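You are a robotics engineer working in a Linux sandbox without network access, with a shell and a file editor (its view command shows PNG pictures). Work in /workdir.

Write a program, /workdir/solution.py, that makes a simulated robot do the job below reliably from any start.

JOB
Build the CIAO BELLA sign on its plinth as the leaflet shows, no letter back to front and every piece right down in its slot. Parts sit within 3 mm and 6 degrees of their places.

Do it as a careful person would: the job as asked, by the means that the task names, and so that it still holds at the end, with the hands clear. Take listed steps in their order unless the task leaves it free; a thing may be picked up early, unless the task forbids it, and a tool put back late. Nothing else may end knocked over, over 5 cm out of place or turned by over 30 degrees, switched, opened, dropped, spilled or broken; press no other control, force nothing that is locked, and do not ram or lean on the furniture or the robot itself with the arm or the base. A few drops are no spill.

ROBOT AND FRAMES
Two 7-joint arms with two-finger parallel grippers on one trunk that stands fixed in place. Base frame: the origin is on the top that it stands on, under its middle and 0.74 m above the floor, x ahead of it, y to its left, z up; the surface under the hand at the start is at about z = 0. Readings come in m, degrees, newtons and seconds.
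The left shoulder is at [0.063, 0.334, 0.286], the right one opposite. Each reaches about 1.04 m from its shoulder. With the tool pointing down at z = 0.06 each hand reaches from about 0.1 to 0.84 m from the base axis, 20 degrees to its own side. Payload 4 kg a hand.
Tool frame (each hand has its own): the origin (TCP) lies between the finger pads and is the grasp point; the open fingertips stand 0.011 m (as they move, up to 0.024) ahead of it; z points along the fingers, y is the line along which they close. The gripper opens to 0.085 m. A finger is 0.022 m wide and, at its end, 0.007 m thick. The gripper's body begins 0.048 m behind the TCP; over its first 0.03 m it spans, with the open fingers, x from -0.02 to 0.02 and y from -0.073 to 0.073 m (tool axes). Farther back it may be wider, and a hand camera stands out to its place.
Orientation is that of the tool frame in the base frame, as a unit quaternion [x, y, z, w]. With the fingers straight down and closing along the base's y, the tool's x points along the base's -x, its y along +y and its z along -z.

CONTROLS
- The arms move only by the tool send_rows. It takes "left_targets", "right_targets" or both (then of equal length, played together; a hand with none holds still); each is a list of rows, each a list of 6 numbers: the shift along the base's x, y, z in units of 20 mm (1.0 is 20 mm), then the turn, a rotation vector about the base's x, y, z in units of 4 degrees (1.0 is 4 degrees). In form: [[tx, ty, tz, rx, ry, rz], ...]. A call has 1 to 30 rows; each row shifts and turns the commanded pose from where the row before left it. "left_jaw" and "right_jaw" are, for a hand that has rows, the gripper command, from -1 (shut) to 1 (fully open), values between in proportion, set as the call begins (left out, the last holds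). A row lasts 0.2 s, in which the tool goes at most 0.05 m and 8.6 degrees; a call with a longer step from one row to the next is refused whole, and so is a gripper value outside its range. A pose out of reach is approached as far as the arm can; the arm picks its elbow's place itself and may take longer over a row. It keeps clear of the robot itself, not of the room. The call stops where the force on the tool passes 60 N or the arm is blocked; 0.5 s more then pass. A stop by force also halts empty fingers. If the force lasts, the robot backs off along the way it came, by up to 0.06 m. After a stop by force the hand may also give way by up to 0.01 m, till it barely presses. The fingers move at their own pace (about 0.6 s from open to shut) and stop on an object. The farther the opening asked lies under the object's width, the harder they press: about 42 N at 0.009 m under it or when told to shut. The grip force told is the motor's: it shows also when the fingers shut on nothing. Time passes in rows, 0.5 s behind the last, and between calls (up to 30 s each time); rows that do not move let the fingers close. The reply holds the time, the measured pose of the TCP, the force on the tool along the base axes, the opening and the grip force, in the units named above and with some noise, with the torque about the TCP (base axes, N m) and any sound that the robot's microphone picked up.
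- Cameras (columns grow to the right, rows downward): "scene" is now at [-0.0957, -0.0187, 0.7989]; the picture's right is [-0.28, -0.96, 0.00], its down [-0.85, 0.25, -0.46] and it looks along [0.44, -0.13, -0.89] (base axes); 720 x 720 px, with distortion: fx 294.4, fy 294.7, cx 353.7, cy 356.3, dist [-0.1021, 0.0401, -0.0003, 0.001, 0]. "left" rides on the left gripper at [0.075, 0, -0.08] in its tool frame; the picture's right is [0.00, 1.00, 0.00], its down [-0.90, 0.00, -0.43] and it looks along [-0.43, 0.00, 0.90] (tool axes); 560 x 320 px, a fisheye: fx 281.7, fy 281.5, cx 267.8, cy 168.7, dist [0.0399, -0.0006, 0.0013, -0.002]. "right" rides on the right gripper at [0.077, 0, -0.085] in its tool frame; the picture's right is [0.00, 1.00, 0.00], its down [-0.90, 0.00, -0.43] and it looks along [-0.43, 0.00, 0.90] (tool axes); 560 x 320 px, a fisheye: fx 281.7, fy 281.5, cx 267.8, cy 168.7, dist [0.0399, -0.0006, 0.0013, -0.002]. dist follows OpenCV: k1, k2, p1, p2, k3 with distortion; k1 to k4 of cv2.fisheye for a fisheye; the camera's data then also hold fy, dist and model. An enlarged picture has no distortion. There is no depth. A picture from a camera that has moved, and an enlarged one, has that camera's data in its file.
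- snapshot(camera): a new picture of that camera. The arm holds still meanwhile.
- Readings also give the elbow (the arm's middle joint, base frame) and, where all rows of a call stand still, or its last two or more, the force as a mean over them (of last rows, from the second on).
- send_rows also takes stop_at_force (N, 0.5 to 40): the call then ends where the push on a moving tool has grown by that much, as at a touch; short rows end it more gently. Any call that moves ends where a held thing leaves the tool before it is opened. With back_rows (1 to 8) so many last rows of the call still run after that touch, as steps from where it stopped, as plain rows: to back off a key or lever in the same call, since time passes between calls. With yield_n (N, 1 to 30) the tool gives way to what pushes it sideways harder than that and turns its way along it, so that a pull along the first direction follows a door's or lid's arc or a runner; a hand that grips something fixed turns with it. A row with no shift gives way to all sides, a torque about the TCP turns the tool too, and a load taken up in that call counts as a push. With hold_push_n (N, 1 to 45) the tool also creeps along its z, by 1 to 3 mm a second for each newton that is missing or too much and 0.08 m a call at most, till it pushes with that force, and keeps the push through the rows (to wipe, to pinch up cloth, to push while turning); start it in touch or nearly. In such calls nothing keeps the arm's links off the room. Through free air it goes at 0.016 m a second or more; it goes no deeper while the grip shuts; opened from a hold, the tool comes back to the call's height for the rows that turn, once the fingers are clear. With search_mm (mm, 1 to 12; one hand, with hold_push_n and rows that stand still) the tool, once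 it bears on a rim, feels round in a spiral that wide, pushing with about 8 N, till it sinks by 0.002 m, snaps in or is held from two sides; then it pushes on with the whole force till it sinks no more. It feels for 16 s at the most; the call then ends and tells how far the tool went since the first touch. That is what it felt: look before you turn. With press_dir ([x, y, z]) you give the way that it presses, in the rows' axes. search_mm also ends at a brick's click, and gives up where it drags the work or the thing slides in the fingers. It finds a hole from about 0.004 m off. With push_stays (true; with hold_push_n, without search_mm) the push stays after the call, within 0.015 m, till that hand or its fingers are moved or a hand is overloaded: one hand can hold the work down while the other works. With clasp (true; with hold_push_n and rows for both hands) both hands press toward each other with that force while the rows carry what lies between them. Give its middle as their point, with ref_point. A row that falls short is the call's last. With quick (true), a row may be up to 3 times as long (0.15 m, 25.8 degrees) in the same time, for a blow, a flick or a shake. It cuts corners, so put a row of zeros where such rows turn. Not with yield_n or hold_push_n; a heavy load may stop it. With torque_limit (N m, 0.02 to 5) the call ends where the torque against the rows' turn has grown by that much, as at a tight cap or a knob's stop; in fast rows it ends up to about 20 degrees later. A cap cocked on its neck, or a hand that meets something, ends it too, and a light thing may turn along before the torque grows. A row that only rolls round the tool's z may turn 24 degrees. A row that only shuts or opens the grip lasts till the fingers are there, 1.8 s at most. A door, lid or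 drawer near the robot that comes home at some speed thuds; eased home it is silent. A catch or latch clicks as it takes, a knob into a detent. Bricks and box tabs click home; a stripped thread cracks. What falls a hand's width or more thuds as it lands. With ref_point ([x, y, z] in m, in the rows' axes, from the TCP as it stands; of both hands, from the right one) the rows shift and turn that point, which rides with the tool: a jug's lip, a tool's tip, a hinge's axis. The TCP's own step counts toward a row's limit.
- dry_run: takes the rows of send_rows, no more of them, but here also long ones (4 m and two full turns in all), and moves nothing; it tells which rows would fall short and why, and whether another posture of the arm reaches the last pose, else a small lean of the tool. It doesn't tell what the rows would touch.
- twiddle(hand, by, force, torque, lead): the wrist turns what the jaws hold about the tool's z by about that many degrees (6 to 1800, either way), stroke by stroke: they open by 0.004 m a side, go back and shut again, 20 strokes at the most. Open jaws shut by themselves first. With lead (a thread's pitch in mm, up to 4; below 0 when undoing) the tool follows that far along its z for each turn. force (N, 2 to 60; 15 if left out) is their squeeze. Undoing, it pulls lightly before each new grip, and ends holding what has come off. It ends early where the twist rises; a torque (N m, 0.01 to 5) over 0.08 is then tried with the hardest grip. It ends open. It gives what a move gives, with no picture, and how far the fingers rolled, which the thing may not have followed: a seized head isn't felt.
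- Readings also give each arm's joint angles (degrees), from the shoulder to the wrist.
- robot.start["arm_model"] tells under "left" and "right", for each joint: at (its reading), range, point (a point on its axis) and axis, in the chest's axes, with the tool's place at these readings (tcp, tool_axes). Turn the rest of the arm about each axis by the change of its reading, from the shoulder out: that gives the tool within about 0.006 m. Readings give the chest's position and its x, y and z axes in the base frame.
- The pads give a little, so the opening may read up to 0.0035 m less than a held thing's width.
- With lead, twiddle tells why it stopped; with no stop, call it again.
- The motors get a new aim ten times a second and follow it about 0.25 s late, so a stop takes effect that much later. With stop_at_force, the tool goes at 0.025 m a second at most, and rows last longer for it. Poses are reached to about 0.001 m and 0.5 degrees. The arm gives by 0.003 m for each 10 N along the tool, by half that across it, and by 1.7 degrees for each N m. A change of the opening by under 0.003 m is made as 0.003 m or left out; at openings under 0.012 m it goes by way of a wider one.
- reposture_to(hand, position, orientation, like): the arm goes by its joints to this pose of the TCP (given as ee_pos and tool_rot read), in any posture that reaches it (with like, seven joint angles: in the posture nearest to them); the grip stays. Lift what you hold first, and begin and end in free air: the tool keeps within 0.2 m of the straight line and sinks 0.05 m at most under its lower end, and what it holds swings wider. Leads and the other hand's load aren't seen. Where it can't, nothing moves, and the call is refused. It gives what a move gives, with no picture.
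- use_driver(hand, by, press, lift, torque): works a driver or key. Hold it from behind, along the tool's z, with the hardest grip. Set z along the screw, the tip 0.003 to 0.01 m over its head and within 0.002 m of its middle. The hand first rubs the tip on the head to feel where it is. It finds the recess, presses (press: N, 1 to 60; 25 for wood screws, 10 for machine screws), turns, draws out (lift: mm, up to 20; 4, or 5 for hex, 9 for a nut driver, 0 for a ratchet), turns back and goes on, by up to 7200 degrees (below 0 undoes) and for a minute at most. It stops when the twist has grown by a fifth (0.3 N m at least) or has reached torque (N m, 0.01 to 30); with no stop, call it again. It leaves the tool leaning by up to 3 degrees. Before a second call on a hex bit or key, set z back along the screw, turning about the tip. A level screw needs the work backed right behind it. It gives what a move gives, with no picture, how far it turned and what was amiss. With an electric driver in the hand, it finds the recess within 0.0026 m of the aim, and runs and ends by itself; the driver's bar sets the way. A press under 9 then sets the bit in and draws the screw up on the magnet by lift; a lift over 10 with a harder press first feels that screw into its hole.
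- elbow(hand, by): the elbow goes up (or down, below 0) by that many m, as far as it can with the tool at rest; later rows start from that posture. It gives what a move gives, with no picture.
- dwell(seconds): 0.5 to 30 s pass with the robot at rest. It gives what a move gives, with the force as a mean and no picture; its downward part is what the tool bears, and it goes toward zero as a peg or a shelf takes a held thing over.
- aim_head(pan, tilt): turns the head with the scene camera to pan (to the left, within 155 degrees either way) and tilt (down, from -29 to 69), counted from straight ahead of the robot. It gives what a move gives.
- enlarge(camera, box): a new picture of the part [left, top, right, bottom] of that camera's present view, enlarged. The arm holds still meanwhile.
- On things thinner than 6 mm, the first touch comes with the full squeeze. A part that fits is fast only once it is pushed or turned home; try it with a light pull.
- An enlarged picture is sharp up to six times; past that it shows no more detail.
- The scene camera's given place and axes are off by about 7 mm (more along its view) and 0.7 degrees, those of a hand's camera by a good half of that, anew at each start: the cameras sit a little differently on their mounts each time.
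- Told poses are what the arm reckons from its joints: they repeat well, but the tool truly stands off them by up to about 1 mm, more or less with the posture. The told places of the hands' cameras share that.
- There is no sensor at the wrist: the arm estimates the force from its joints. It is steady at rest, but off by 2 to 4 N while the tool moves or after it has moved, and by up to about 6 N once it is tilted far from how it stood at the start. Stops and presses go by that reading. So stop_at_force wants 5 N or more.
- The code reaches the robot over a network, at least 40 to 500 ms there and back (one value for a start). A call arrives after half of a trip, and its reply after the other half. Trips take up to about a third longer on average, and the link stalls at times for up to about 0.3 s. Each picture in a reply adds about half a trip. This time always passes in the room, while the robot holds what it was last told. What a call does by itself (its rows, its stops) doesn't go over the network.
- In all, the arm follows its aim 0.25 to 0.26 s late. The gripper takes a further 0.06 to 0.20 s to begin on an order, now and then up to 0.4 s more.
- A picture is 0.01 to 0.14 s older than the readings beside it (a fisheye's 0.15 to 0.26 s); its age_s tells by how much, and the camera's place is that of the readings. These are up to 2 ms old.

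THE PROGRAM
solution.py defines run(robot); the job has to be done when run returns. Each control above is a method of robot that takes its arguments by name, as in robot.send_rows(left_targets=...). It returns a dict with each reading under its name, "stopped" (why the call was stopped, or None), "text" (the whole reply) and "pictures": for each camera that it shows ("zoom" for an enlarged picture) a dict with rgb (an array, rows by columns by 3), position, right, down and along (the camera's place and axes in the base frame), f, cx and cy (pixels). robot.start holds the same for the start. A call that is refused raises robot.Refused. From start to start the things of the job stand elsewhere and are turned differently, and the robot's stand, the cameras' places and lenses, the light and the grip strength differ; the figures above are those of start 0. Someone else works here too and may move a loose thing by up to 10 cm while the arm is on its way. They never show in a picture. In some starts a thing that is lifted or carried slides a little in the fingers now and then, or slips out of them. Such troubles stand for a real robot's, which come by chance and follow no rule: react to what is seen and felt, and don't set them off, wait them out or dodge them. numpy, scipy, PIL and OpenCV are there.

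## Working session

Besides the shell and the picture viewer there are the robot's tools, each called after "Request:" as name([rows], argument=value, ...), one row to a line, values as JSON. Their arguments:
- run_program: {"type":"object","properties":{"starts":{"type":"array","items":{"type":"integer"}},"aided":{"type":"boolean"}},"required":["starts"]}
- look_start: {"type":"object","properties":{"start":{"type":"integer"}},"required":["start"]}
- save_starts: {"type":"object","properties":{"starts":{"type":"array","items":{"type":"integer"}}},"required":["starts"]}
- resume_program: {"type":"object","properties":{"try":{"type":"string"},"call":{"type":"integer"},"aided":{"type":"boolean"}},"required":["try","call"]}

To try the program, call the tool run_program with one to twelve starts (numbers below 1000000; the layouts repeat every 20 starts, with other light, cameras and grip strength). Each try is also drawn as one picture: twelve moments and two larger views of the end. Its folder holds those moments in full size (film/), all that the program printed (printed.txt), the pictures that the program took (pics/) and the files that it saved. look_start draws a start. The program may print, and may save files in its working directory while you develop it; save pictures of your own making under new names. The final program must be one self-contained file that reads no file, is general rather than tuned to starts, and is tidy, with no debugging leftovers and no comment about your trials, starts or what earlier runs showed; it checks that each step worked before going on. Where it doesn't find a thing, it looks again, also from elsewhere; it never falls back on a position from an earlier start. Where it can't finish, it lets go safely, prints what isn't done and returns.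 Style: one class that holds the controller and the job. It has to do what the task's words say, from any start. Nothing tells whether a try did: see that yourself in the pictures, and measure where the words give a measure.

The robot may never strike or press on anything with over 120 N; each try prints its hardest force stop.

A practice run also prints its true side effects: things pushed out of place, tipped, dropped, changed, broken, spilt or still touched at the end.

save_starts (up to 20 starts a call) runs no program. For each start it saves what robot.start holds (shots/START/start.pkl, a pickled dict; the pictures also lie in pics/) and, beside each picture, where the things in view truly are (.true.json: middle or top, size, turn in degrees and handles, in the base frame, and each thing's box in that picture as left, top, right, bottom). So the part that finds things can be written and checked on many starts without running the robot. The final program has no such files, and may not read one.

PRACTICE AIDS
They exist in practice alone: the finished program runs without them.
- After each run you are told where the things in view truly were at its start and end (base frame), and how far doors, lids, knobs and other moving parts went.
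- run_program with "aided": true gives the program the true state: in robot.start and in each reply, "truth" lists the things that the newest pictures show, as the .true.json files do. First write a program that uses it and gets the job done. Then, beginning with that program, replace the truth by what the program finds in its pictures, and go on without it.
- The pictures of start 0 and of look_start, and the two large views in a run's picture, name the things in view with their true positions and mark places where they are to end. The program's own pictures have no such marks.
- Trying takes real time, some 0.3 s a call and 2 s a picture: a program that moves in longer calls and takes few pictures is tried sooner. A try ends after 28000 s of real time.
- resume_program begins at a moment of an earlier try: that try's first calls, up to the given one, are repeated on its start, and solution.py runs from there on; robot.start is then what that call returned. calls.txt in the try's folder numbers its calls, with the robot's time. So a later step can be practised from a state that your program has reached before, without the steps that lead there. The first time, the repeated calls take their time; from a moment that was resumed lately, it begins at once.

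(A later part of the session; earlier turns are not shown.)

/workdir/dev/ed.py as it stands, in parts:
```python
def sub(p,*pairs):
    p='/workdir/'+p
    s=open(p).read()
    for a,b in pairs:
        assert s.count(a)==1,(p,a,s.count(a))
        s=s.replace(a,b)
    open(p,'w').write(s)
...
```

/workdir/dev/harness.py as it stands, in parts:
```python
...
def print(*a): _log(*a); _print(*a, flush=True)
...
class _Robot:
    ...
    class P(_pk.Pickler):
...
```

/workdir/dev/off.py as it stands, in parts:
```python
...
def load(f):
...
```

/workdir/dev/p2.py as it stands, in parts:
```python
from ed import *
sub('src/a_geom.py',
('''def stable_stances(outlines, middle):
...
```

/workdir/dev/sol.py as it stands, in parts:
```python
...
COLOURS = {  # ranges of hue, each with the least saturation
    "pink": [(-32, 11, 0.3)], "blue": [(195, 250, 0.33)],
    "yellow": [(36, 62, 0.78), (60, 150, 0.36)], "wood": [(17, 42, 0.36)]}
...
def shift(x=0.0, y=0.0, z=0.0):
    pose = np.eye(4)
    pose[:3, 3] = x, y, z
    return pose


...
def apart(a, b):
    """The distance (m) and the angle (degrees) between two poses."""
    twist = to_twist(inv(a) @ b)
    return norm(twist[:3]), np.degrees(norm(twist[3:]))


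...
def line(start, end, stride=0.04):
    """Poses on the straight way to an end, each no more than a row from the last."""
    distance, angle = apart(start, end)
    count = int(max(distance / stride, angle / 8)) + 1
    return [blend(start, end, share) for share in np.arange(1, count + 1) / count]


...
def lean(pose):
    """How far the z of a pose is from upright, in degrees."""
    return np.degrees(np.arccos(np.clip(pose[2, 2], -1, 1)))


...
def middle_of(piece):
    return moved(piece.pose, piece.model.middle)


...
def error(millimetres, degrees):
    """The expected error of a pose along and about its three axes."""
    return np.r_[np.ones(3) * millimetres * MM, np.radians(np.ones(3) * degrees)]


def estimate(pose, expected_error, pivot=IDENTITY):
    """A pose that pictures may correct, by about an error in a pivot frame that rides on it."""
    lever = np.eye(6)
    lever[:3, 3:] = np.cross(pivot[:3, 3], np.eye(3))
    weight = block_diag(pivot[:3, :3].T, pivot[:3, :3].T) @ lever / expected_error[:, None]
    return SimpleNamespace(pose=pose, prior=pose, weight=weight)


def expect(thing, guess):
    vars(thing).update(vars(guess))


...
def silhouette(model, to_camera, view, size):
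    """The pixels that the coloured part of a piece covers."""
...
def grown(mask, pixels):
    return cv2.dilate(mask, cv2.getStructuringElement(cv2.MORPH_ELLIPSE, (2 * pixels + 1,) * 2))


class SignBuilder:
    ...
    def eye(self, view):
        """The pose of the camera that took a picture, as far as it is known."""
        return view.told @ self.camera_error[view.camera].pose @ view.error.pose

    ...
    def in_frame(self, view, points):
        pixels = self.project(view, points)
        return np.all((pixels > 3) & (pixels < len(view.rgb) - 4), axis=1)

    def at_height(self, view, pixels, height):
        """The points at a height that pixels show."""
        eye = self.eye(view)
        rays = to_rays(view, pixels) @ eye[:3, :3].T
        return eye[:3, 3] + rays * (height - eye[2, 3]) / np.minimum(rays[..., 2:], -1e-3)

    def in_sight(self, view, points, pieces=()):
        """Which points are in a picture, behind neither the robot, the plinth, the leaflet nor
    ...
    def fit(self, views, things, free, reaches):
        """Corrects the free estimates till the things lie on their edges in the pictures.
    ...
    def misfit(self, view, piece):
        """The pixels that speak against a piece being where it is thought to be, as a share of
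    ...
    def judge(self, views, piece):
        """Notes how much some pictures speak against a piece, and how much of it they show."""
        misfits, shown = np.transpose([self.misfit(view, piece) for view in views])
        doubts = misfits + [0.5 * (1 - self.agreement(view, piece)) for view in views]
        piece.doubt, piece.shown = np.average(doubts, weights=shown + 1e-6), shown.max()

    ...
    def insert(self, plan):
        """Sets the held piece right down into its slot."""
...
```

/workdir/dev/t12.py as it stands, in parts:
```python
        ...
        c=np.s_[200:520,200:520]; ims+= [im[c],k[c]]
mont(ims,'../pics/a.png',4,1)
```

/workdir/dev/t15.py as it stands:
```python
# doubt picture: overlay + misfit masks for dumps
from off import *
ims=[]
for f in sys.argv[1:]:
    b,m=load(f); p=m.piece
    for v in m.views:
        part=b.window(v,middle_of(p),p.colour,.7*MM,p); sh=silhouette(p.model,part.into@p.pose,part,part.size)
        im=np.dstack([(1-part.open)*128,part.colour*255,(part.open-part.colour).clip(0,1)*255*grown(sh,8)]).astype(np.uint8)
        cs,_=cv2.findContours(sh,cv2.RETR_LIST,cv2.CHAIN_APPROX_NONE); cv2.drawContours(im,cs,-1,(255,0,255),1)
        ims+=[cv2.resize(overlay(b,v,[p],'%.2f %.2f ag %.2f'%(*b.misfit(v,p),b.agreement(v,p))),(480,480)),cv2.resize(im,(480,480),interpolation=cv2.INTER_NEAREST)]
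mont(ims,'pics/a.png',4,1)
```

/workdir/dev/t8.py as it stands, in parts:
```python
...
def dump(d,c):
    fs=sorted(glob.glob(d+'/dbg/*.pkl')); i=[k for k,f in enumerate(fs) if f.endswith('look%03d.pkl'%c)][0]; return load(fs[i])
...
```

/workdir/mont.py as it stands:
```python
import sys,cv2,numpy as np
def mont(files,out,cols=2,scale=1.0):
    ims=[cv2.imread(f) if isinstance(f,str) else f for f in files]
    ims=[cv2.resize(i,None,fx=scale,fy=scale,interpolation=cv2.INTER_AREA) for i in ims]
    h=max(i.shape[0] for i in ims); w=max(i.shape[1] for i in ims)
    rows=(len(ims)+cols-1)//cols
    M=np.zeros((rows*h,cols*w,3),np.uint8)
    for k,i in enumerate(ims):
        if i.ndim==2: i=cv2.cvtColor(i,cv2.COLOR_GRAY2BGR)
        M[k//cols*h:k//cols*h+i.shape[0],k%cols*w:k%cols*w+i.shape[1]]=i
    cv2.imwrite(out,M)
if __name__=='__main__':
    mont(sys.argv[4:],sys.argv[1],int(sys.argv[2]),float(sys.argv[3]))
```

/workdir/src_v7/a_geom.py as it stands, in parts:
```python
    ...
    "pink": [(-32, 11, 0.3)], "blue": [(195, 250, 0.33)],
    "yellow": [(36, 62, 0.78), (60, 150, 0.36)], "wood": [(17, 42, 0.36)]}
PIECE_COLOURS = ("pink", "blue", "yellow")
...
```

View /workdir/pics/a.png

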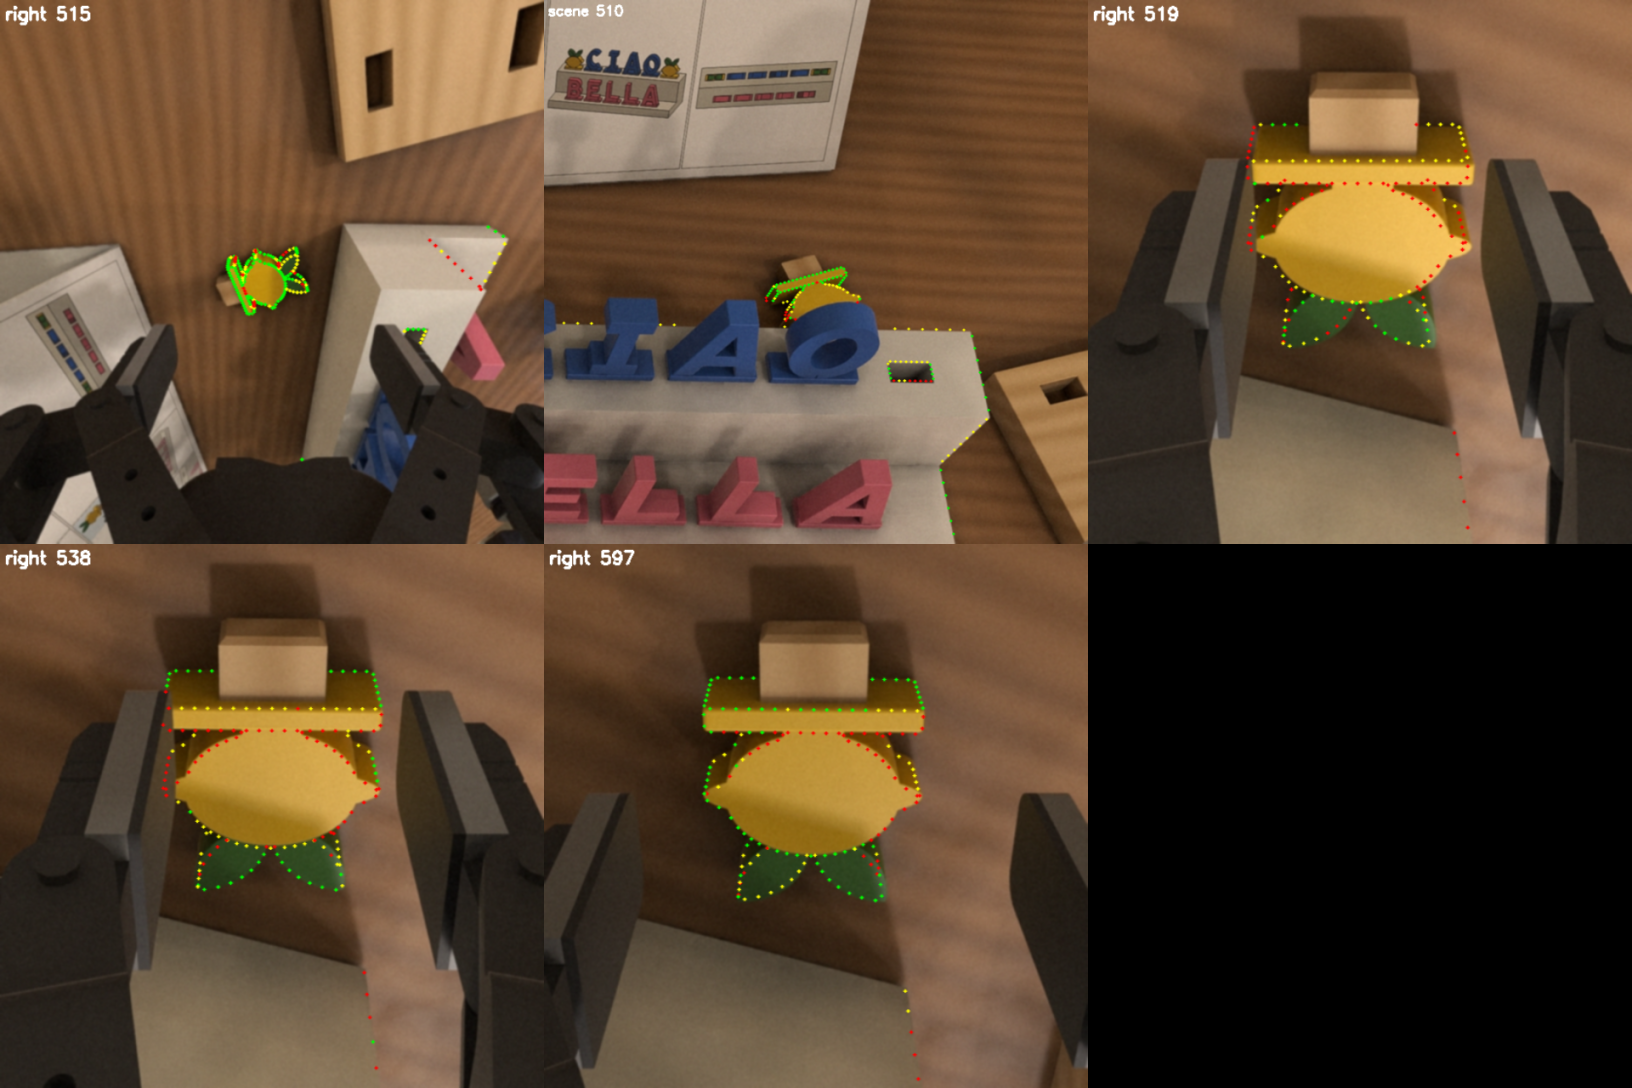

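```bash
cd /workdir/dev; cat > t30.py <<'E'
# hue/saturation of lemons vs their surroundings
from off import *
import glob,re
out=[]
fs=sorted(glob.glob('/workdir/runs/02[5-7]*/dbg/*_loose.pkl'))
cache={}
import off
_b=off.builder
def builder(n):
    if 'b' not in cache: cache['b']=_b(n)
    return cache['b']
off.builder=builder
for f in fs:
    try: b,m=load(f)
    except Exception as e: continue
    p=m.piece
    if p.colour!='yellow' or p.doubt>.5: continue
    v=m.views[0]; size=len(v.rgb); sh=silhouette(p.model,inv(b.eye(v))@p.pose,v,size)
    hsv=cv2.cvtColor(v.rgb,cv2.COLOR_RGB2HSV)
    ins=(1-grown(1-sh,5)>0)&(hsv[...,0]<60)&(hsv[...,2]>60)&(v.grey==0); outs=(grown(sh,8)==0)&(hsv[...,2]>40)&(hsv[...,0]<70)&(hsv[...,0]>10)&(hsv[...,1]>.4)
    I,O=hsv[ins],hsv[outs]
    if len(I)<200: continue
    pale=I[I[:,1]<.8]
    print(f[14:36],'l%3.0f d%.2f s%.2f'%(lean(p.pose),p.doubt,p.shown),'in h',np.percentile(I[:,0],[5,50,95]).round(),'s',np.percentile(I[:,1],[5,50]).round(2),'pale %.2f'%(len(pale)/len(I)),np.percentile(pale[:,0],[10,50]).round() if len(pale)>20 else '','| out h',np.percentile(O[:,0],[50,99]).round(),'s',np.percentile(O[:,1],[50,99]).round(2), 'fp %.3f'%np.mean((O[:,0]>38)&(O[:,1]>.62)))
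    out.append((I[::20],O[::200]))
pickle.dump(out,open('/tmp/ls.pkl','wb'))
E
timeout 560 python t30.py > /tmp/o3.txt; wc -l /tmp/o3.txt; sort -k14 /tmp/o3.txt | awk '{print}' | cut -c1-150 | grep -v "pale 0.0" | head -60
```

```text
113 /tmp/o3.txt
025_start66/dbg/243_lo l180 d0.28 s0.87 in h [40. 42. 44.] s [0.7  0.86] pale 0.14 [41. 43.] | out h [28. 32.] s [0.49 0.59] fp 0.000
027_start102/dbg/194_l l114 d0.31 s0.95 in h [35. 44. 45.] s [0.71 0.74] pale 0.87 [38. 44.] | out h [29. 39.] s [0.51 0.62] fp 0.007
027_start102/dbg/185_l l115 d0.35 s0.92 in h [37. 44. 45.] s [0.71 0.75] pale 0.90 [43. 44.] | out h [29. 36.] s [0.53 0.63] fp 0.000
026_start95/dbg/171_lo l  0 d0.12 s0.94 in h [38. 39. 44.] s [0.76 0.9 ] pale 0.10 [39. 43.] | out h [25. 30.] s [0.61 0.72] fp 0.000
025_start71/dbg/296_lo l 66 d0.07 s0.84 in h [41. 45. 46.] s [0.77 0.9 ] pale 0.19 [44. 45.] | out h [28. 37.] s [0.55 0.6 ] fp 0.000
025_start70/dbg/125_lo l  0 d0.10 s0.82 in h [41. 43. 49.] s [0.67 0.8 ] pale 0.44 [42. 43.] | out h [28. 30.] s [0.58 0.62] fp 0.000
027_start106/dbg/217_l l 91 d0.38 s0.52 in h [38. 40. 42.] s [0.64 0.7 ] pale 0.72 [40. 40.] | out h [26. 32.] s [0.57 0.67] fp 0.001
025_start73/dbg/157_lo l  0 d0.31 s0.66 in h [45. 50. 54.] s [0.55 0.7 ] pale 0.86 [47. 51.] | out h [29. 35.] s [0.56 0.64] fp 0.000
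025_start77/dbg/207_lo l  0 d0.13 s0.90 in h [39. 42. 48.] s [0.72 0.88] pale 0.10 [42. 47.] | out h [27. 30.] s [0.6  0.66] fp 0.000
025_start67/dbg/170_lo l  0 d0.10 s0.90 in h [42. 43. 49.] s [0.73 0.88] pale 0.10 [44. 47.] | out h [27. 32.] s [0.55 0.63] fp 0.000
027_start98/dbg/189_lo l  0 d0.16 s0.83 in h [42. 43. 48.] s [0.71 0.86] pale 0.10 [44. 48.] | out h [28. 35.] s [0.5  0.58] fp 0.000
026_start91/dbg/173_lo l  0 d0.46 s0.94 in h [33. 35. 45.] s [0.72 0.88] pale 0.11 [36. 42.] | out h [24. 27.] s [0.6  0.66] fp 0.000
027_start216/dbg/171_l l  0 d0.30 s0.90 in h [41. 44. 45.] s [0.69 0.95] pale 0.11 [39. 42.] | out h [27. 31.] s [0.52 0.6 ] fp 0.001
026_start89/dbg/271_lo l  0 d0.14 s0.93 in h [38. 39. 48.] s [0.75 0.87] pale 0.11 [40. 45.] | out h [26. 33.] s [0.6  0.68] fp 0.000
026_start86/dbg/185_lo l  0 d0.34 s0.90 in h [43. 45. 45.] s [0.69 0.94] pale 0.11 [41. 43.] | out h [29. 32.] s [0.52 0.56] fp 0.000
027_start111/dbg/240_l l  0 d0.17 s0.89 in h [37. 40. 49.] s [0.7  0.84] pale 0.11 [41. 48.] | out h [28. 30.] s [0.51 0.59] fp 0.000
027_start99/dbg/137_lo l  0 d0.08 s0.92 in h [40. 41. 47.] s [0.75 0.87] pale 0.11 [43. 46.] | out h [26. 30.] s [0.56 0.63] fp 0.000
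025_start74/dbg/326_lo l  0 d0.16 s0.88 in h [41. 42. 47.] s [0.68 0.86] pale 0.11 [43. 47.] | out h [27. 30.] s [0.54 0.59] fp 0.000
027_start204/dbg/206_l l  0 d0.17 s0.92 in h [41. 42. 48.] s [0.74 0.87] pale 0.11 [43. 47.] | out h [27. 33.] s [0.59 0.65] fp 0.000
026_start85/dbg/174_lo l  0 d0.14 s0.88 in h [43. 45. 50.] s [0.72 0.85] pale 0.11 [45. 50.] | out h [29. 32.] s [0.51 0.57] fp 0.000
025_start77/dbg/263_lo l  0 d0.16 s0.88 in h [39. 40. 45.] s [0.67 0.85] pale 0.12 [39. 44.] | out h [26. 32.] s [0.59 0.69] fp 0.000
027_start99/dbg/185_lo l  0 d0.11 s0.92 in h [41. 42. 46.] s [0.74 0.86] pale 0.12 [41. 46.] | out h [26. 32.] s [0.57 0.68] fp 0.000
025_start79/dbg/217_lo l  0 d0.07 s0.90 in h [41. 42. 48.] s [0.72 0.85] pale 0.12 [42. 46.] | out h [27. 31.] s [0.52 0.6 ] fp 0.000
026_start87/dbg/243_lo l  0 d0.15 s0.86 in h [44. 45. 50.] s [0.68 0.84] pale 0.12 [45. 49.] | out h [30. 34.] s [0.51 0.58] fp 0.000
027_start204/dbg/216_l l  0 d0.09 s0.86 in h [47. 49. 50.] s [0.74 0.83] pale 0.12 [46. 49.] | out h [30. 32.] s [0.5  0.55] fp 0.000
027_start200/dbg/180_l l  0 d0.13 s0.86 in h [45. 47. 50.] s [0.73 0.84] pale 0.12 [47. 49.] | out h [31. 35.] s [0.5 0.6] fp 0.000
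026_start89/dbg/281_lo l  0 d0.15 s0.83 in h [45. 46. 50.] s [0.7  0.84] pale 0.13 [46. 49.] | out h [31. 33.] s [0.49 0.55] fp 0.000
027_start200/dbg/170_l l  0 d0.11 s0.87 in h [46. 47. 51.] s [0.74 0.85] pale 0.13 [47. 50.] | out h [30. 32.] s [0.54 0.59] fp 0.000
026_start91/dbg/131_lo l  0 d0.12 s0.88 in h [42. 43. 48.] s [0.68 0.83] pale 0.14 [42. 46.] | out h [29. 32.] s [0.58 0.64] fp 0.000
027_start89/dbg/236_lo l  0 d0.16 s0.83 in h [45. 46. 51.] s [0.7  0.84] pale 0.14 [46. 49.] | out h [31. 33.] s [0.49 0.55] fp 0.000
025_start66/dbg/278_lo l 91 d0.14 s0.90 in h [40. 47. 48.] s [0.78 0.84] pale 0.14 [47. 48.] | out h [29. 35.] s [0.53 0.62] fp 0.000
026_start86/dbg/195_lo l  0 d0.15 s0.85 in h [43. 44. 48.] s [0.63 0.83] pale 0.15 [43. 45.] | out h [29. 33.] s [0.51 0.6 ] fp 0.000
027_start101/dbg/233_l l  0 d0.14 s0.85 in h [44. 45. 49.] s [0.7  0.83] pale 0.15 [44. 47.] | out h [29. 35.] s [0.49 0.61] fp 0.000
027_start102/dbg/171_l l  0 d0.08 s0.92 in h [42. 43. 49.] s [0.75 0.85] pale 0.16 [42. 45.] | out h [28. 30.] s [0.59 0.64] fp 0.000
026_start86/dbg/175_lo l  0 d0.14 s0.86 in h [43. 45. 50.] s [0.65 0.84] pale 0.16 [44. 47.] | out h [29. 31.] s [0.48 0.56] fp 0.000
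026_start94/dbg/281_lo l  0 d0.11 s0.85 in h [42. 46. 49.] s [0.77 0.89] pale 0.17 [45. 45.] | out h [29. 35.] s [0.5 0.6] fp 0.003
027_start98/dbg/169_lo l  0 d0.19 s0.83 in h [42. 43. 48.] s [0.66 0.84] pale 0.18 [42. 45.] | out h [28. 33.] s [0.51 0.63] fp 0.000
027_start102/dbg/211_l l  0 d0.16 s0.85 in h [42. 43. 48.] s [0.67 0.83] pale 0.19 [42. 44.] | out h [29. 31.] s [0.57 0.62] fp 0.000
027_start111/dbg/216_l l  0 d0.08 s0.86 in h [43. 44. 48.] s [0.7  0.82] pale 0.19 [43. 45.] | out h [29. 32.] s [0.57 0.62] fp 0.000
026_start85/dbg/215_lo l  0 d0.14 s0.83 in h [43. 44. 49.] s [0.69 0.83] pale 0.20 [42. 45.] | out h [29. 33.] s [0.52 0.63] fp 0.000
025_start71/dbg/306_lo l  0 d0.05 s0.89 in h [43. 45. 47.] s [0.77 0.85] pale 0.20 [44. 44.] | out h [29. 32.] s [0.6  0.67] fp 0.000
025_start77/dbg/273_lo l  0 d0.06 s0.90 in h [42. 42. 47.] s [0.74 0.83] pale 0.22 [42. 42.] | out h [26. 28.] s [0.61 0.65] fp 0.000
025_start71/dbg/272_lo l  0 d0.13 s0.83 in h [43. 44. 48.] s [0.67 0.82] pale 0.24 [42. 44.] | out h [29. 32.] s [0.55 0.61] fp 0.000
027_start216/dbg/165_l l  0 d0.20 s0.81 in h [43. 45. 47.] s [0.65 0.82] pale 0.24 [43. 45.] | out h [27. 31.] s [0.49 0.59] fp 0.000
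027_start99/dbg/148_lo l 70 d0.22 s0.90 in h [39. 44. 47.] s [0.6  0.87] pale 0.27 [41. 43.] | out h [28. 35.] s [0.45 0.59] fp 0.000
026_start91/dbg/163_lo l  0 d0.16 s0.83 in h [41. 43. 48.] s [0.64 0.82] pale 0.28 [41. 42.] | out h [29. 31.] s [0.56 0.63] fp 0.000
026_start90/dbg/151_lo l  0 d0.08 s0.82 in h [42. 44. 49.] s [0.7  0.81] pale 0.28 [42. 43.] | out h [30. 32.] s [0.58 0.64] fp 0.000
026_start93/dbg/219_lo l  0 d0.05 s0.88 in h [43. 44. 48.] s [0.74 0.85] pale 0.29 [43. 43.] | out h [28. 33.] s [0.59 0.65] fp 0.000
027_start99/dbg/175_lo l 91 d0.26 s0.87 in h [38. 42. 43.] s [0.77 0.81] pale 0.30 [41. 42.] | out h [30. 34.] s [0.48 0.72] fp 0.000
027_start106/dbg/164_l l  0 d0.07 s0.87 in h [42. 43. 47.] s [0.72 0.84] pale 0.30 [42. 43.] | out h [27. 29.] s [0.59 0.63] fp 0.000
025_start67/dbg/160_lo l  0 d0.11 s0.83 in h [41. 42. 49.] s [0.68 0.81] pale 0.32 [42. 42.] | out h [28. 30.] s [0.58 0.63] fp 0.000
027_start216/dbg/182_l l  0 d0.13 s0.83 in h [43. 44. 48.] s [0.71 0.82] pale 0.33 [43. 44.] | out h [27. 29.] s [0.5  0.56] fp 0.000
025_start66/dbg/309_lo l  0 d0.09 s0.85 in h [43. 45. 49.] s [0.73 0.84] pale 0.34 [43. 44.] | out h [29. 35.] s [0.53 0.61] fp 0.000
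027_start99/dbg/159_lo l  0 d0.10 s0.82 in h [45. 46. 49.] s [0.73 0.81] pale 0.38 [45. 46.] | out h [28. 35.] s [0.54 0.62] fp 0.000
025_start65/dbg/138_lo l 90 d0.21 s0.80 in h [36. 42. 42.] s [0.73 0.81] pale 0.42 [41. 42.] | out h [27. 33.] s [0.51 0.74] fp 0.003
025_start65/dbg/148_lo l  0 d0.06 s0.81 in h [42. 43. 47.] s [0.7  0.82] pale 0.42 [42. 43.] | out h [28. 31.] s [0.6  0.66] fp 0.000
026_start94/dbg/271_lo l  0 d0.16 s0.78 in h [45. 46. 49.] s [0.68 0.81] pale 0.43 [45. 46.] | out h [30. 32.] s [0.45 0.5 ] fp 0.000
025_start66/dbg/237_lo l  0 d0.10 s0.78 in h [44. 45. 48.] s [0.7 0.8] pale 0.50 [45. 45.] | out h [30. 32.] s [0.56 0.6 ] fp 0.000
027_start106/dbg/169_l l  0 d0.07 s0.80 in h [42. 43. 47.] s [0.7 0.8] pale 0.51 [42. 43.] | out h [27. 32.] s [0.59 0.64] fp 0.000
027_start89/dbg/226_lo l  0 d0.17 s0.73 in h [47. 49. 52.] s [0.65 0.79] pale 0.54 [48. 49.] | out h [32. 34.] s [0.52 0.57] fp 0.000
```

```bash
cd /workdir/dev; cat > t31.py <<'E'
from off import *
D=pickle.load(open('/tmp/ls.pkl','rb'))
I=np.vstack([d[0] for d in D]); O=np.vstack([d[1] for d in D])
def H(X): 
    h=np.histogram2d(X[:,1],X[:,0],bins=[70,100],range=[[.3,1.0001],[10,60]])[0]; return np.log1p(h)/np.log1p(h.max())
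im=np.dstack([H(O),H(I),H(I)*0])[::-1]
im=cv2.resize((im*255).astype(np.uint8),(1000,700),interpolation=cv2.INTER_NEAREST)
for h in range(15,60,5): cv2.line(im,((h-10)*20,0),((h-10)*20,700),(80,80,80)); cv2.putText(im,str(h),((h-10)*20,690),0,.5,(255,255,255))
for s in np.arange(.4,1,.1): y=int((1-s)*1000); cv2.line(im,(0,y),(1000,y),(80,80,80)); cv2.putText(im,'%.1f'%s,(0,y),0,.5,(255,255,255))
cv2.imwrite('../pics/a.png',im)
E
python t31.py; grep -v "pale 0.[1-9]" /tmp/o3.txt | sort -k3 -t d | awk '{ if ($0 ~ /d0\.[2-9]/) print }' | cut -c1-150
```

```text
026_start85/dbg/205_lo l 96 d0.20 s0.85 in h [39. 42. 44.] s [0.8  0.87] pale 0.05 [37. 39.] | out h [29. 36.] s [0.57 0.69] fp 0.005
025_start79/dbg/233_lo l  0 d0.20 s0.90 in h [40. 44. 46.] s [0.84 0.88] pale 0.02 [42. 43.] | out h [27. 31.] s [0.49 0.6 ] fp 0.000
026_start85/dbg/226_lo l  0 d0.21 s0.89 in h [40. 41. 43.] s [0.79 0.86] pale 0.06 [40. 45.] | out h [27. 33.] s [0.56 0.64] fp 0.000
026_start94/dbg/249_lo l 91 d0.26 s0.92 in h [45. 49. 49.] s [0.79 0.84] pale 0.07 [48. 49.] | out h [31. 35.] s [0.46 0.54] fp 0.000
027_start106/dbg/179_l l  0 d0.27 s0.93 in h [40. 42. 43.] s [0.76 0.96] pale 0.09 [38. 41.] | out h [26. 29.] s [0.56 0.63] fp 0.000
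025_start74/dbg/336_lo l  0 d0.28 s0.90 in h [38. 42. 45.] s [0.75 0.9 ] pale 0.08 [39. 41.] | out h [27. 37.] s [0.43 0.69] fp 0.004
027_start99/dbg/169_lo l  0 d0.30 s0.92 in h [38. 40. 41.] s [0.79 0.9 ] pale 0.06 [37. 39.] | out h [25. 30.] s [0.46 0.61] fp 0.000
025_start66/dbg/263_lo l  0 d0.31 s0.91 in h [41. 43. 44.] s [0.7  0.96] pale 0.09 [41. 43.] | out h [29. 31.] s [0.57 0.62] fp 0.000
026_start85/dbg/193_lo l 92 d0.37 s0.85 in h [39. 42. 46.] s [0.77 0.84] pale 0.08 [38. 41.] | out h [30. 33.] s [0.56 0.68] fp 0.001
```

View /workdir/pics/a.png

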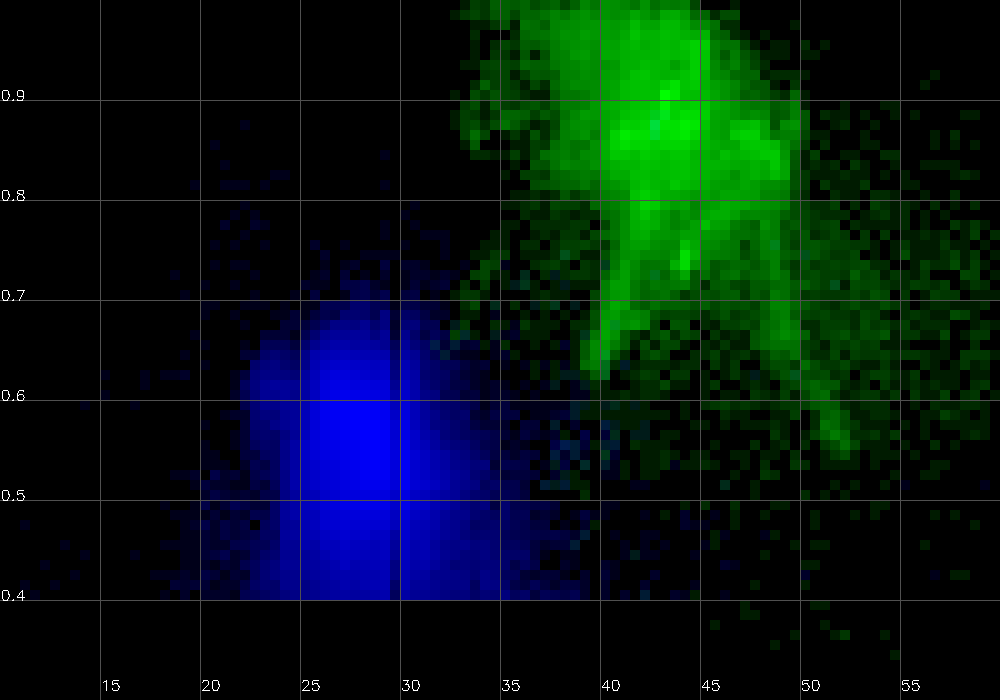

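```bash
cd /workdir/dev; cat > t32.py <<'E'
from off import *
import glob,re,off
cache={}; _b=off.builder
def builder(n):
    if 'b' not in cache: cache['b']=_b(n)
    return cache['b']
off.builder=builder
out=[]
for d in sorted(glob.glob('/workdir/runs/02[1-7]_*')):
    fs=sorted(glob.glob(d+'/dbg/*_look*.pkl')); got=0
    for f in fs[14:40]:
        try: b,m=load(f)
        except Exception as e: continue
        v=m.view; L=[p for p in b.pieces if p.colour=='yellow' and p.sure]
        if v.camera!='scene' or len(L)<2 or v.f>1500 or not b.in_frame(v,np.array([middle_of(p) for p in L])).all(): continue
        size=len(v.rgb); hsv=cv2.cvtColor(v.rgb,cv2.COLOR_RGB2HSV)
        sh=sum(silhouette(p.model,inv(b.eye(v))@p.pose,v,size) for p in L).clip(0,1).astype(np.uint8)
        pix=np.stack(np.meshgrid(np.arange(size),np.arange(size)),-1); P=b.at_height(v,pix,0)
        on=(P[...,0]>-.1)&(P[...,0]<b.table.far)&(P[...,1]>b.table.right)&(P[...,1]<b.table.left)
        ins=(1-grown(1-sh,1)>0)&(hsv[...,0]<60)&(hsv[...,2]>40)&(v.grey==0); outs=(grown(sh,5)==0)&on&(hsv[...,2]>20)&(hsv[...,0]<70)&(hsv[...,0]>10)&(hsv[...,1]>.4)
        O=hsv[outs][::10]; O=O[b.in_sight(v,P[outs][::10]+(0,0,.001))]
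        out.append((hsv[ins],O)); print(f[14:26],np.median(hsv[ins],0).round(2),np.median(O,0).round(2),np.percentile(O,99.5,0).round(2)); break
pickle.dump(out,open('/tmp/ls.pkl','wb'))
E
timeout 560 python t32.py > /tmp/o3.txt; sort -k2 /tmp/o3.txt | (head -6; echo; tail -5); wc -l /tmp/o3.txt; python t31.py
```

```text
021_start50/ [ 38.06   0.8  116.  ] [ 25.83   0.59 118.  ] [ 29.32   0.91 178.  ]
025_start70/ [ 40.14   0.83 127.  ] [ 27.2    0.59 123.  ] [ 31.18   0.91 190.  ]
026_start93/ [ 40.44   0.9  129.  ] [26.44  0.63 93.  ] [ 30.     0.78 149.  ]
026_start90/ [ 40.57   0.83 105.  ] [ 28.62   0.61 103.  ] [ 32.65   0.93 159.  ]
021_start51/ [ 41.8    0.78 159.  ] [ 28.05   0.59 143.  ] [ 32.45   0.7  212.  ]
021_start43/ [ 41.82   0.9  126.  ] [ 27.14   0.61 102.  ] [ 30.97   0.93 159.  ]

62 /tmp/o3.txt
```

View /workdir/pics/a.png

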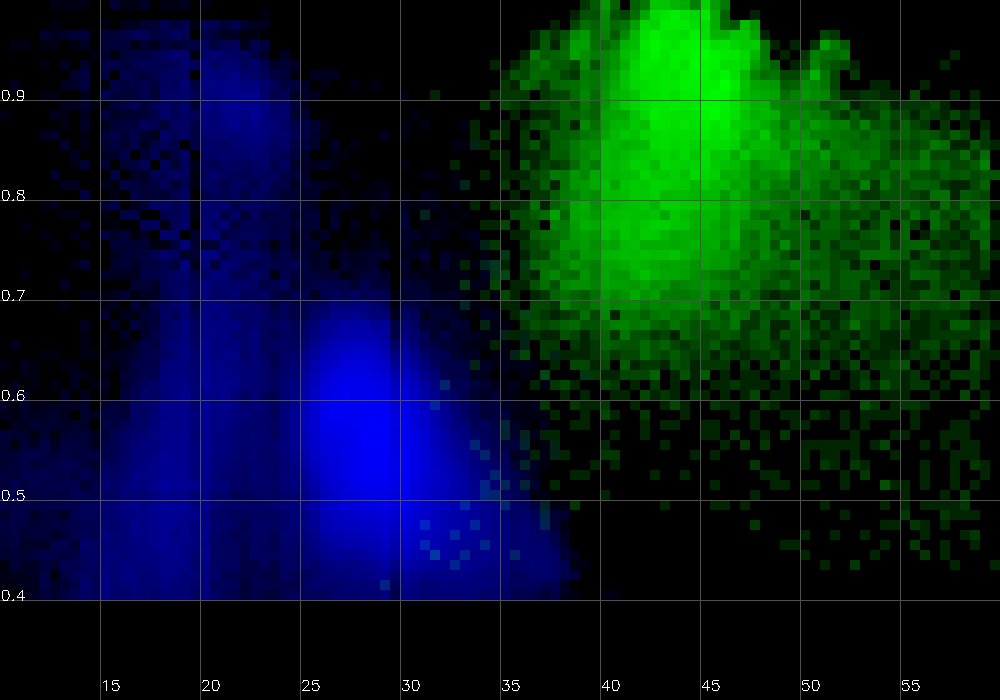

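```bash
cd /workdir/dev; cat > t33.py <<'E'
from off import *
import glob,re,off,sol
cache={}; _b=off.builder
def builder(n):
    if 'b' not in cache: cache['b']=_b(n)
    return cache['b']
off.builder=builder
SETS=[[(36,62,.78),(60,150,.36)],[(33,62,.8),(38,62,.64),(60,150,.36)]]
R=[]
for f in sorted(glob.glob('/workdir/runs/02[6-7]*/dbg/*_%s.pkl'%sys.argv[1])):
    b,m=load(f); p=m.piece
    if p.colour!='yellow': continue
    pose=p.pose; row=[]; poses=[]
    for s in SETS:
        sol.COLOURS['yellow']=s
        expect(p,estimate(pose,error(3,3))); b.fit(m.views,[p],[p],(3,2,1.2)); b.judge(m.views,p); row+=[p.doubt,p.shown]; poses.append(p.pose)
        q=SimpleNamespace(**vars(p)); q.pose=shift(*np.array([.07,.03,0])*(1 if pose[1,3]>0 else -1))@pose
        row+=list(b.misfit(m.views[0],q))
    row+=[apart(*poses)[0]*1e3,apart(*poses)[1]]; R.append(row)
    if row[0]>.28 or row[4]>.28 or row[8]>1: print(f[14:36],np.round(row,2),flush=True)
R=np.array(R); print(len(R)); print(np.percentile(R,[5,50,95,100],axis=0).round(2))
E
(timeout 560 python t33.py loose > /tmp/o1.txt 2>&1 &); timeout 560 python t33.py held > /tmp/o2.txt 2>&1; sleep 5; cat /tmp/o1.txt /tmp/o2.txt
```

```text
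026_start86/dbg/185_lo [0.32 0.91 0.92 0.36 0.25 0.95 0.92 0.36 0.7  1.68]
026_start89/dbg/232_lo [0.28 0.61 0.94 0.34 0.14 0.82 0.94 0.34 0.77 1.91]
026_start91/dbg/153_lo [0.17 0.95 0.91 0.4  0.14 0.98 0.91 0.4  1.31 2.46]
026_start91/dbg/173_lo [0.41 0.94 0.88 0.29 0.2  0.95 0.88 0.29 2.47 1.54]
026_start94/dbg/249_lo [0.25 0.91 0.92 0.24 0.15 0.98 0.92 0.24 1.05 0.87]
027_start102/dbg/185_l [0.52 0.   0.62 0.   1.58 0.   0.62 0.   0.24 1.57]
027_start102/dbg/194_l [0.4  0.45 0.   0.   0.17 0.92 0.   0.   1.23 1.45]
027_start106/dbg/179_l [0.28 0.93 0.92 0.37 0.19 0.93 0.92 0.37 1.04 1.48]
027_start106/dbg/217_l [ 1.95  0.    0.88  0.32 13.93  0.    0.88  0.32  0.26  0.67]
027_start106/dbg/229_l [0.55 0.01 0.87 0.32 0.5  0.01 0.87 0.31 0.34 0.73]
027_start106/dbg/241_l [ 3.49  0.    0.88  0.33 14.54  0.    0.88  0.33  0.3   0.35]
027_start106/dbg/256_l [2.06 0.   0.88 0.33 1.3  0.   0.88 0.33 0.31 1.23]
027_start106/dbg/265_l [0.32 0.53 0.88 0.33 0.12 0.88 0.88 0.33 0.3  0.78]
027_start208/dbg/133_l [1.39 0.86 0.91 0.8  1.4  0.87 0.91 0.8  0.37 1.01]
027_start216/dbg/165_l [0.2  0.82 0.95 0.84 0.08 0.93 0.95 0.82 2.56 1.5 ]
027_start216/dbg/171_l [0.28 0.9  0.92 0.41 0.19 0.93 0.92 0.41 1.34 0.52]
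027_start98/dbg/169_lo [0.13 0.86 0.9  0.33 0.07 0.91 0.9  0.32 1.22 0.93]
027_start99/dbg/175_lo [0.25 0.89 0.94 0.95 0.08 0.96 0.93 0.94 2.3  3.42]
84
[[ 0.06  0.07  0.82  0.13  0.03  0.07  0.82  0.13  0.03  0.03]
 [ 0.14  0.87  0.92  0.39  0.08  0.94  0.92  0.39  0.17  0.2 ]
 [ 0.54  0.97  0.95  0.91  1.18  0.98  0.95  0.89  1.3   1.57]
 [ 3.49  0.99  0.96  0.99 14.54  0.99  0.95  0.99  2.56  3.42]]
026_start86/dbg/188_he [0.33 0.55 0.88 0.11 0.2  0.76 0.9  0.11 0.75 0.89]
026_start86/dbg/191_he [0.34 0.49 0.92 0.12 0.25 0.69 0.99 0.12 0.11 0.21]
026_start89/dbg/254_he [0.39 0.98 0.95 0.44 0.33 0.99 0.95 0.43 0.63 0.45]
026_start89/dbg/257_he [0.57 0.98 0.95 0.45 0.42 0.99 0.95 0.45 0.02 0.31]
026_start91/dbg/148_he [0.61 0.95 0.94 0.3  0.41 0.98 0.94 0.3  0.34 0.65]
027_start102/dbg/204_h [0.36 0.84 0.94 0.58 0.24 0.91 0.94 0.58 0.53 0.53]
027_start106/dbg/268_h [0.28 0.79 0.   0.   0.18 0.94 0.   0.   0.04 0.4 ]
027_start106/dbg/271_h [0.32 0.65 0.   0.   0.17 0.95 0.   0.   0.2  0.89]
027_start216/dbg/174_h [0.8  0.31 0.94 0.23 0.41 0.62 0.94 0.23 0.18 1.09]
027_start216/dbg/177_h [0.97 0.33 0.94 0.24 0.53 0.61 0.94 0.24 0.12 0.93]
129
[[0.1  0.35 0.89 0.11 0.08 0.39 0.9  0.11 0.02 0.02]
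 [0.16 0.73 0.94 0.39 0.13 0.78 0.94 0.39 0.05 0.09]
 [0.34 0.94 0.95 0.83 0.23 0.98 0.95 0.83 0.43 0.91]
 [0.97 0.98 0.96 0.95 0.53 0.99 0.99 0.95 0.75 1.48]]
```

```bash
cd /workdir; python - <<'E'
import sys; sys.path.insert(0,'dev')
from ed import *
sub('src/a_geom.py',('''"yellow": [(36, 62, 0.78), (60, 150, 0.36)], "wood"''','''"yellow": [(33, 62, 0.8), (38, 62, 0.64), (60, 150, 0.36)], "wood"'''))
E
./build.sh; cd dev; python t15.py ../runs/027_start216/dbg/174_held.pkl ../runs/026_start91/dbg/148_held.pkl ../runs/026_start89/dbg/257_held.pkl 2>&1 | tail -3; ls ../pics/a.png pics/a.png 2>&1; grep -h "  held d" ../runs/02[5-7]*/log.txt | sed 's/.*held d\([0-9.]*\).*/\1/' | sort -n | awk '{a[NR]=$1} END{print NR, a[int(NR*.5)], a[int(NR*.95)], a[int(NR*.99)], a[NR]}'; grep "  held d0.[4-9]\|  held d[1-9]" ../runs/02[5-7]*/log.txt | cut -c9-150
```

```text
ls: cannot access 'pics/a.png': No such file or directory
../pics/a.png
1078 0.11 0.26 0.40 0.96
025_start66/log.txt:[459 965s]   held d0.44 slid [-0.   0.9 -1.2] [ 0.7 -0.1  0.1] 
025_start66/log.txt:[463 972s]   held d0.41 slid [-0.2 -0.1 -0. ] [0.1 0.  0.1] 
025_start75/log.txt:[274 711s]   held d0.42 slid [-3.  -0.5  0.6] [-0.1  2.9 -0.1] 
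025_start75/log.txt:[278 718s]   held d0.44 slid [0.8 0.5 1.1] [0.4 1.  0.2] 
026_start87/log.txt:[476 912s]   held d0.65 slid [1.8 0.3 1. ] [ 0.2  1.4 -0.4] in slot (-1.9 -0.7 97.1 h179.5 l1.3) plinth moved [0.1 0.2 0.2
026_start87/log.txt:[479 917s]   held d0.53 slid [-0.9 -0.1  3.2] [-0.2  7.4 -0. ] in slot (0.4 0.6 48.5 h-180.0 l7.4) plinth moved [0.2 0.  0
026_start87/log.txt:[482 922s]   held d0.41 slid [13.7  0.3 -0.6] [ -0.  -15.8   0.3] in slot (-12.8 0.4 46.0 h-179.7 l15.7) plinth moved [-0.
026_start89/log.txt:[546 1170s]   held d0.40 slid [0.  2.6 0.4] [0.1 0.1 0. ] 
026_start89/log.txt:[550 1178s]   held d0.59 slid [ 0.  -4.9 -2.3] [-0.6  0.1 -0.2] 
026_start91/log.txt:[214 456s]   held d0.40 slid [0.8 0.1 0.4] [ 0.2 -0.1 -0.1] in slot (1.1 0.3 46.8 h0.0 l0.4) plinth moved [-0.2  0.7 -0.4]
026_start91/log.txt:[369 772s]   held d0.60 slid [0.1 1.3 0.9] [ 1.2  0.1 -0.3] 
027_start216/log.txt:[405 797s]   held d0.75 slid [-0.4 -2.6 -0.2] [-2.   0.5  0.1] 
027_start216/log.txt:[410 803s]   held d0.96 slid [-0.2 -1.5  0.3] [-2.6  0.2  0. ] 
```

View /workdir/pics/a.png

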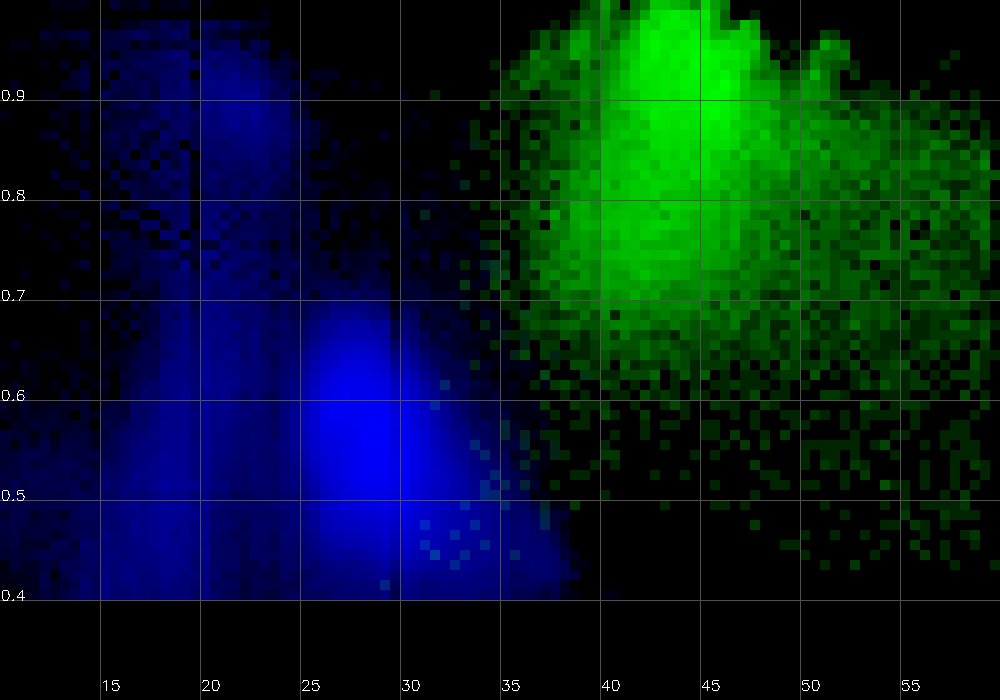

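```bash
cd /workdir; ls runs/026_start87/dbg | grep -B1 -A8 "look475" | tr '\n' ' '; f=$(ls runs/026_start87/dbg/* | grep -A2 look475 | grep held | head -1); python dev/t15.py runs/027_start216/dbg/174_held.pkl runs/026_start91/dbg/148_held.pkl $f; grep -A14 "^\[46[0-9] .*APPROACH" runs/026_start87/log.txt | cut -c1-200
```

```text
185_loose.pkl 186_look475.pkl 187_look476.pkl 188_held.pkl 189_look478.pkl 190_look479.pkl 191_held.pkl 192_look481.pkl 193_look482.pkl 194_held.pkl [466 898s] APPROACH True blue I (230.0 -338.6 24.6 h92.4 l0.1) d0.07 s0.98 left lean 0 w16 cost 1.9 ('high', 2) [ 69.  66. -29.  30.  26.  88.   4.]
[467 898s]   loose blue I (224.3 -346.3 37.7 h94.3 l0.6) d0.44 s0.97 moved [-7.5  6.  13.2]
[470 904s]   follow  off [-0.3 -0.   0.1] F [-1.3, -0.7, -0.2] w 0.0161 42.5 1.4s
[474 912s] reposture left True [ 31.  24. -38.  94.  16.  67.  17.] -> [58. 19.  0. 95.  0. 66. 32.]
[476 912s]   held d0.65 slid [1.8 0.3 1. ] [ 0.2  1.4 -0.4] in slot (-1.9 -0.7 97.1 h179.5 l1.3) plinth moved [0.1 0.2 0.2] agree [0.79 0.86]
[479 917s]   held d0.53 slid [-0.9 -0.1  3.2] [-0.2  7.4 -0. ] in slot (0.4 0.6 48.5 h-180.0 l7.4) plinth moved [0.2 0.  0.6] agree [0.83 0.86]
[482 922s]   held d0.41 slid [13.7  0.3 -0.6] [ -0.  -15.8   0.3] in slot (-12.8 0.4 46.0 h-179.7 l15.7) plinth moved [-0.2 -0.1 -0.6] agree [0.82 0.87]
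[485 928s]   held d0.07 slid [-1.  -0.4 -0.4] [-0.1  6.7 -0.5] in slot (1.2 -0.2 46.0 h179.7 l7.0) plinth moved [ 0.1  0.7 -0.2] agree [0.83 0.86]
[487 933s]   follow 6 STOP off [-0.2 -0.2  3.7] F [-2.0, 0.8, 2.1] w 0.0161 42.7 2.0s
[488 934s]   follow [0, 0, -1] 10  off [ 0.  -0.4 -0.4] F [-2.7, 2.1, 7.7] w 0.0161 42.9 1.2s
[493 947s] reposture left True [ 24. -12.  77. 100.  12.  84.  16.] -> [-65.   0.   0.  98.   0.  82.  30.]
[495 947s] survey (490.0 -162.0 0.0 h-88.0 l0.0) 0.78
[495 947s]   check A0.14 B0.11 C0.11 E0.10 L0.09 L0.09 I0.10
[498 956s] APPROACH True blue A (193.4 385.1 21.2 h88.3 l0.1) d0.11 s0.91 left lean 32 w16 cost 3.3 ('high', 3) [-45.  19.  18. 138. -23.  56.  -7.]
[499 956s]   loose blue A (192.7 383.7 21.9 h88.7 l0.0) d0.04 s0.67 moved [-1.4  0.7  0.7]
```

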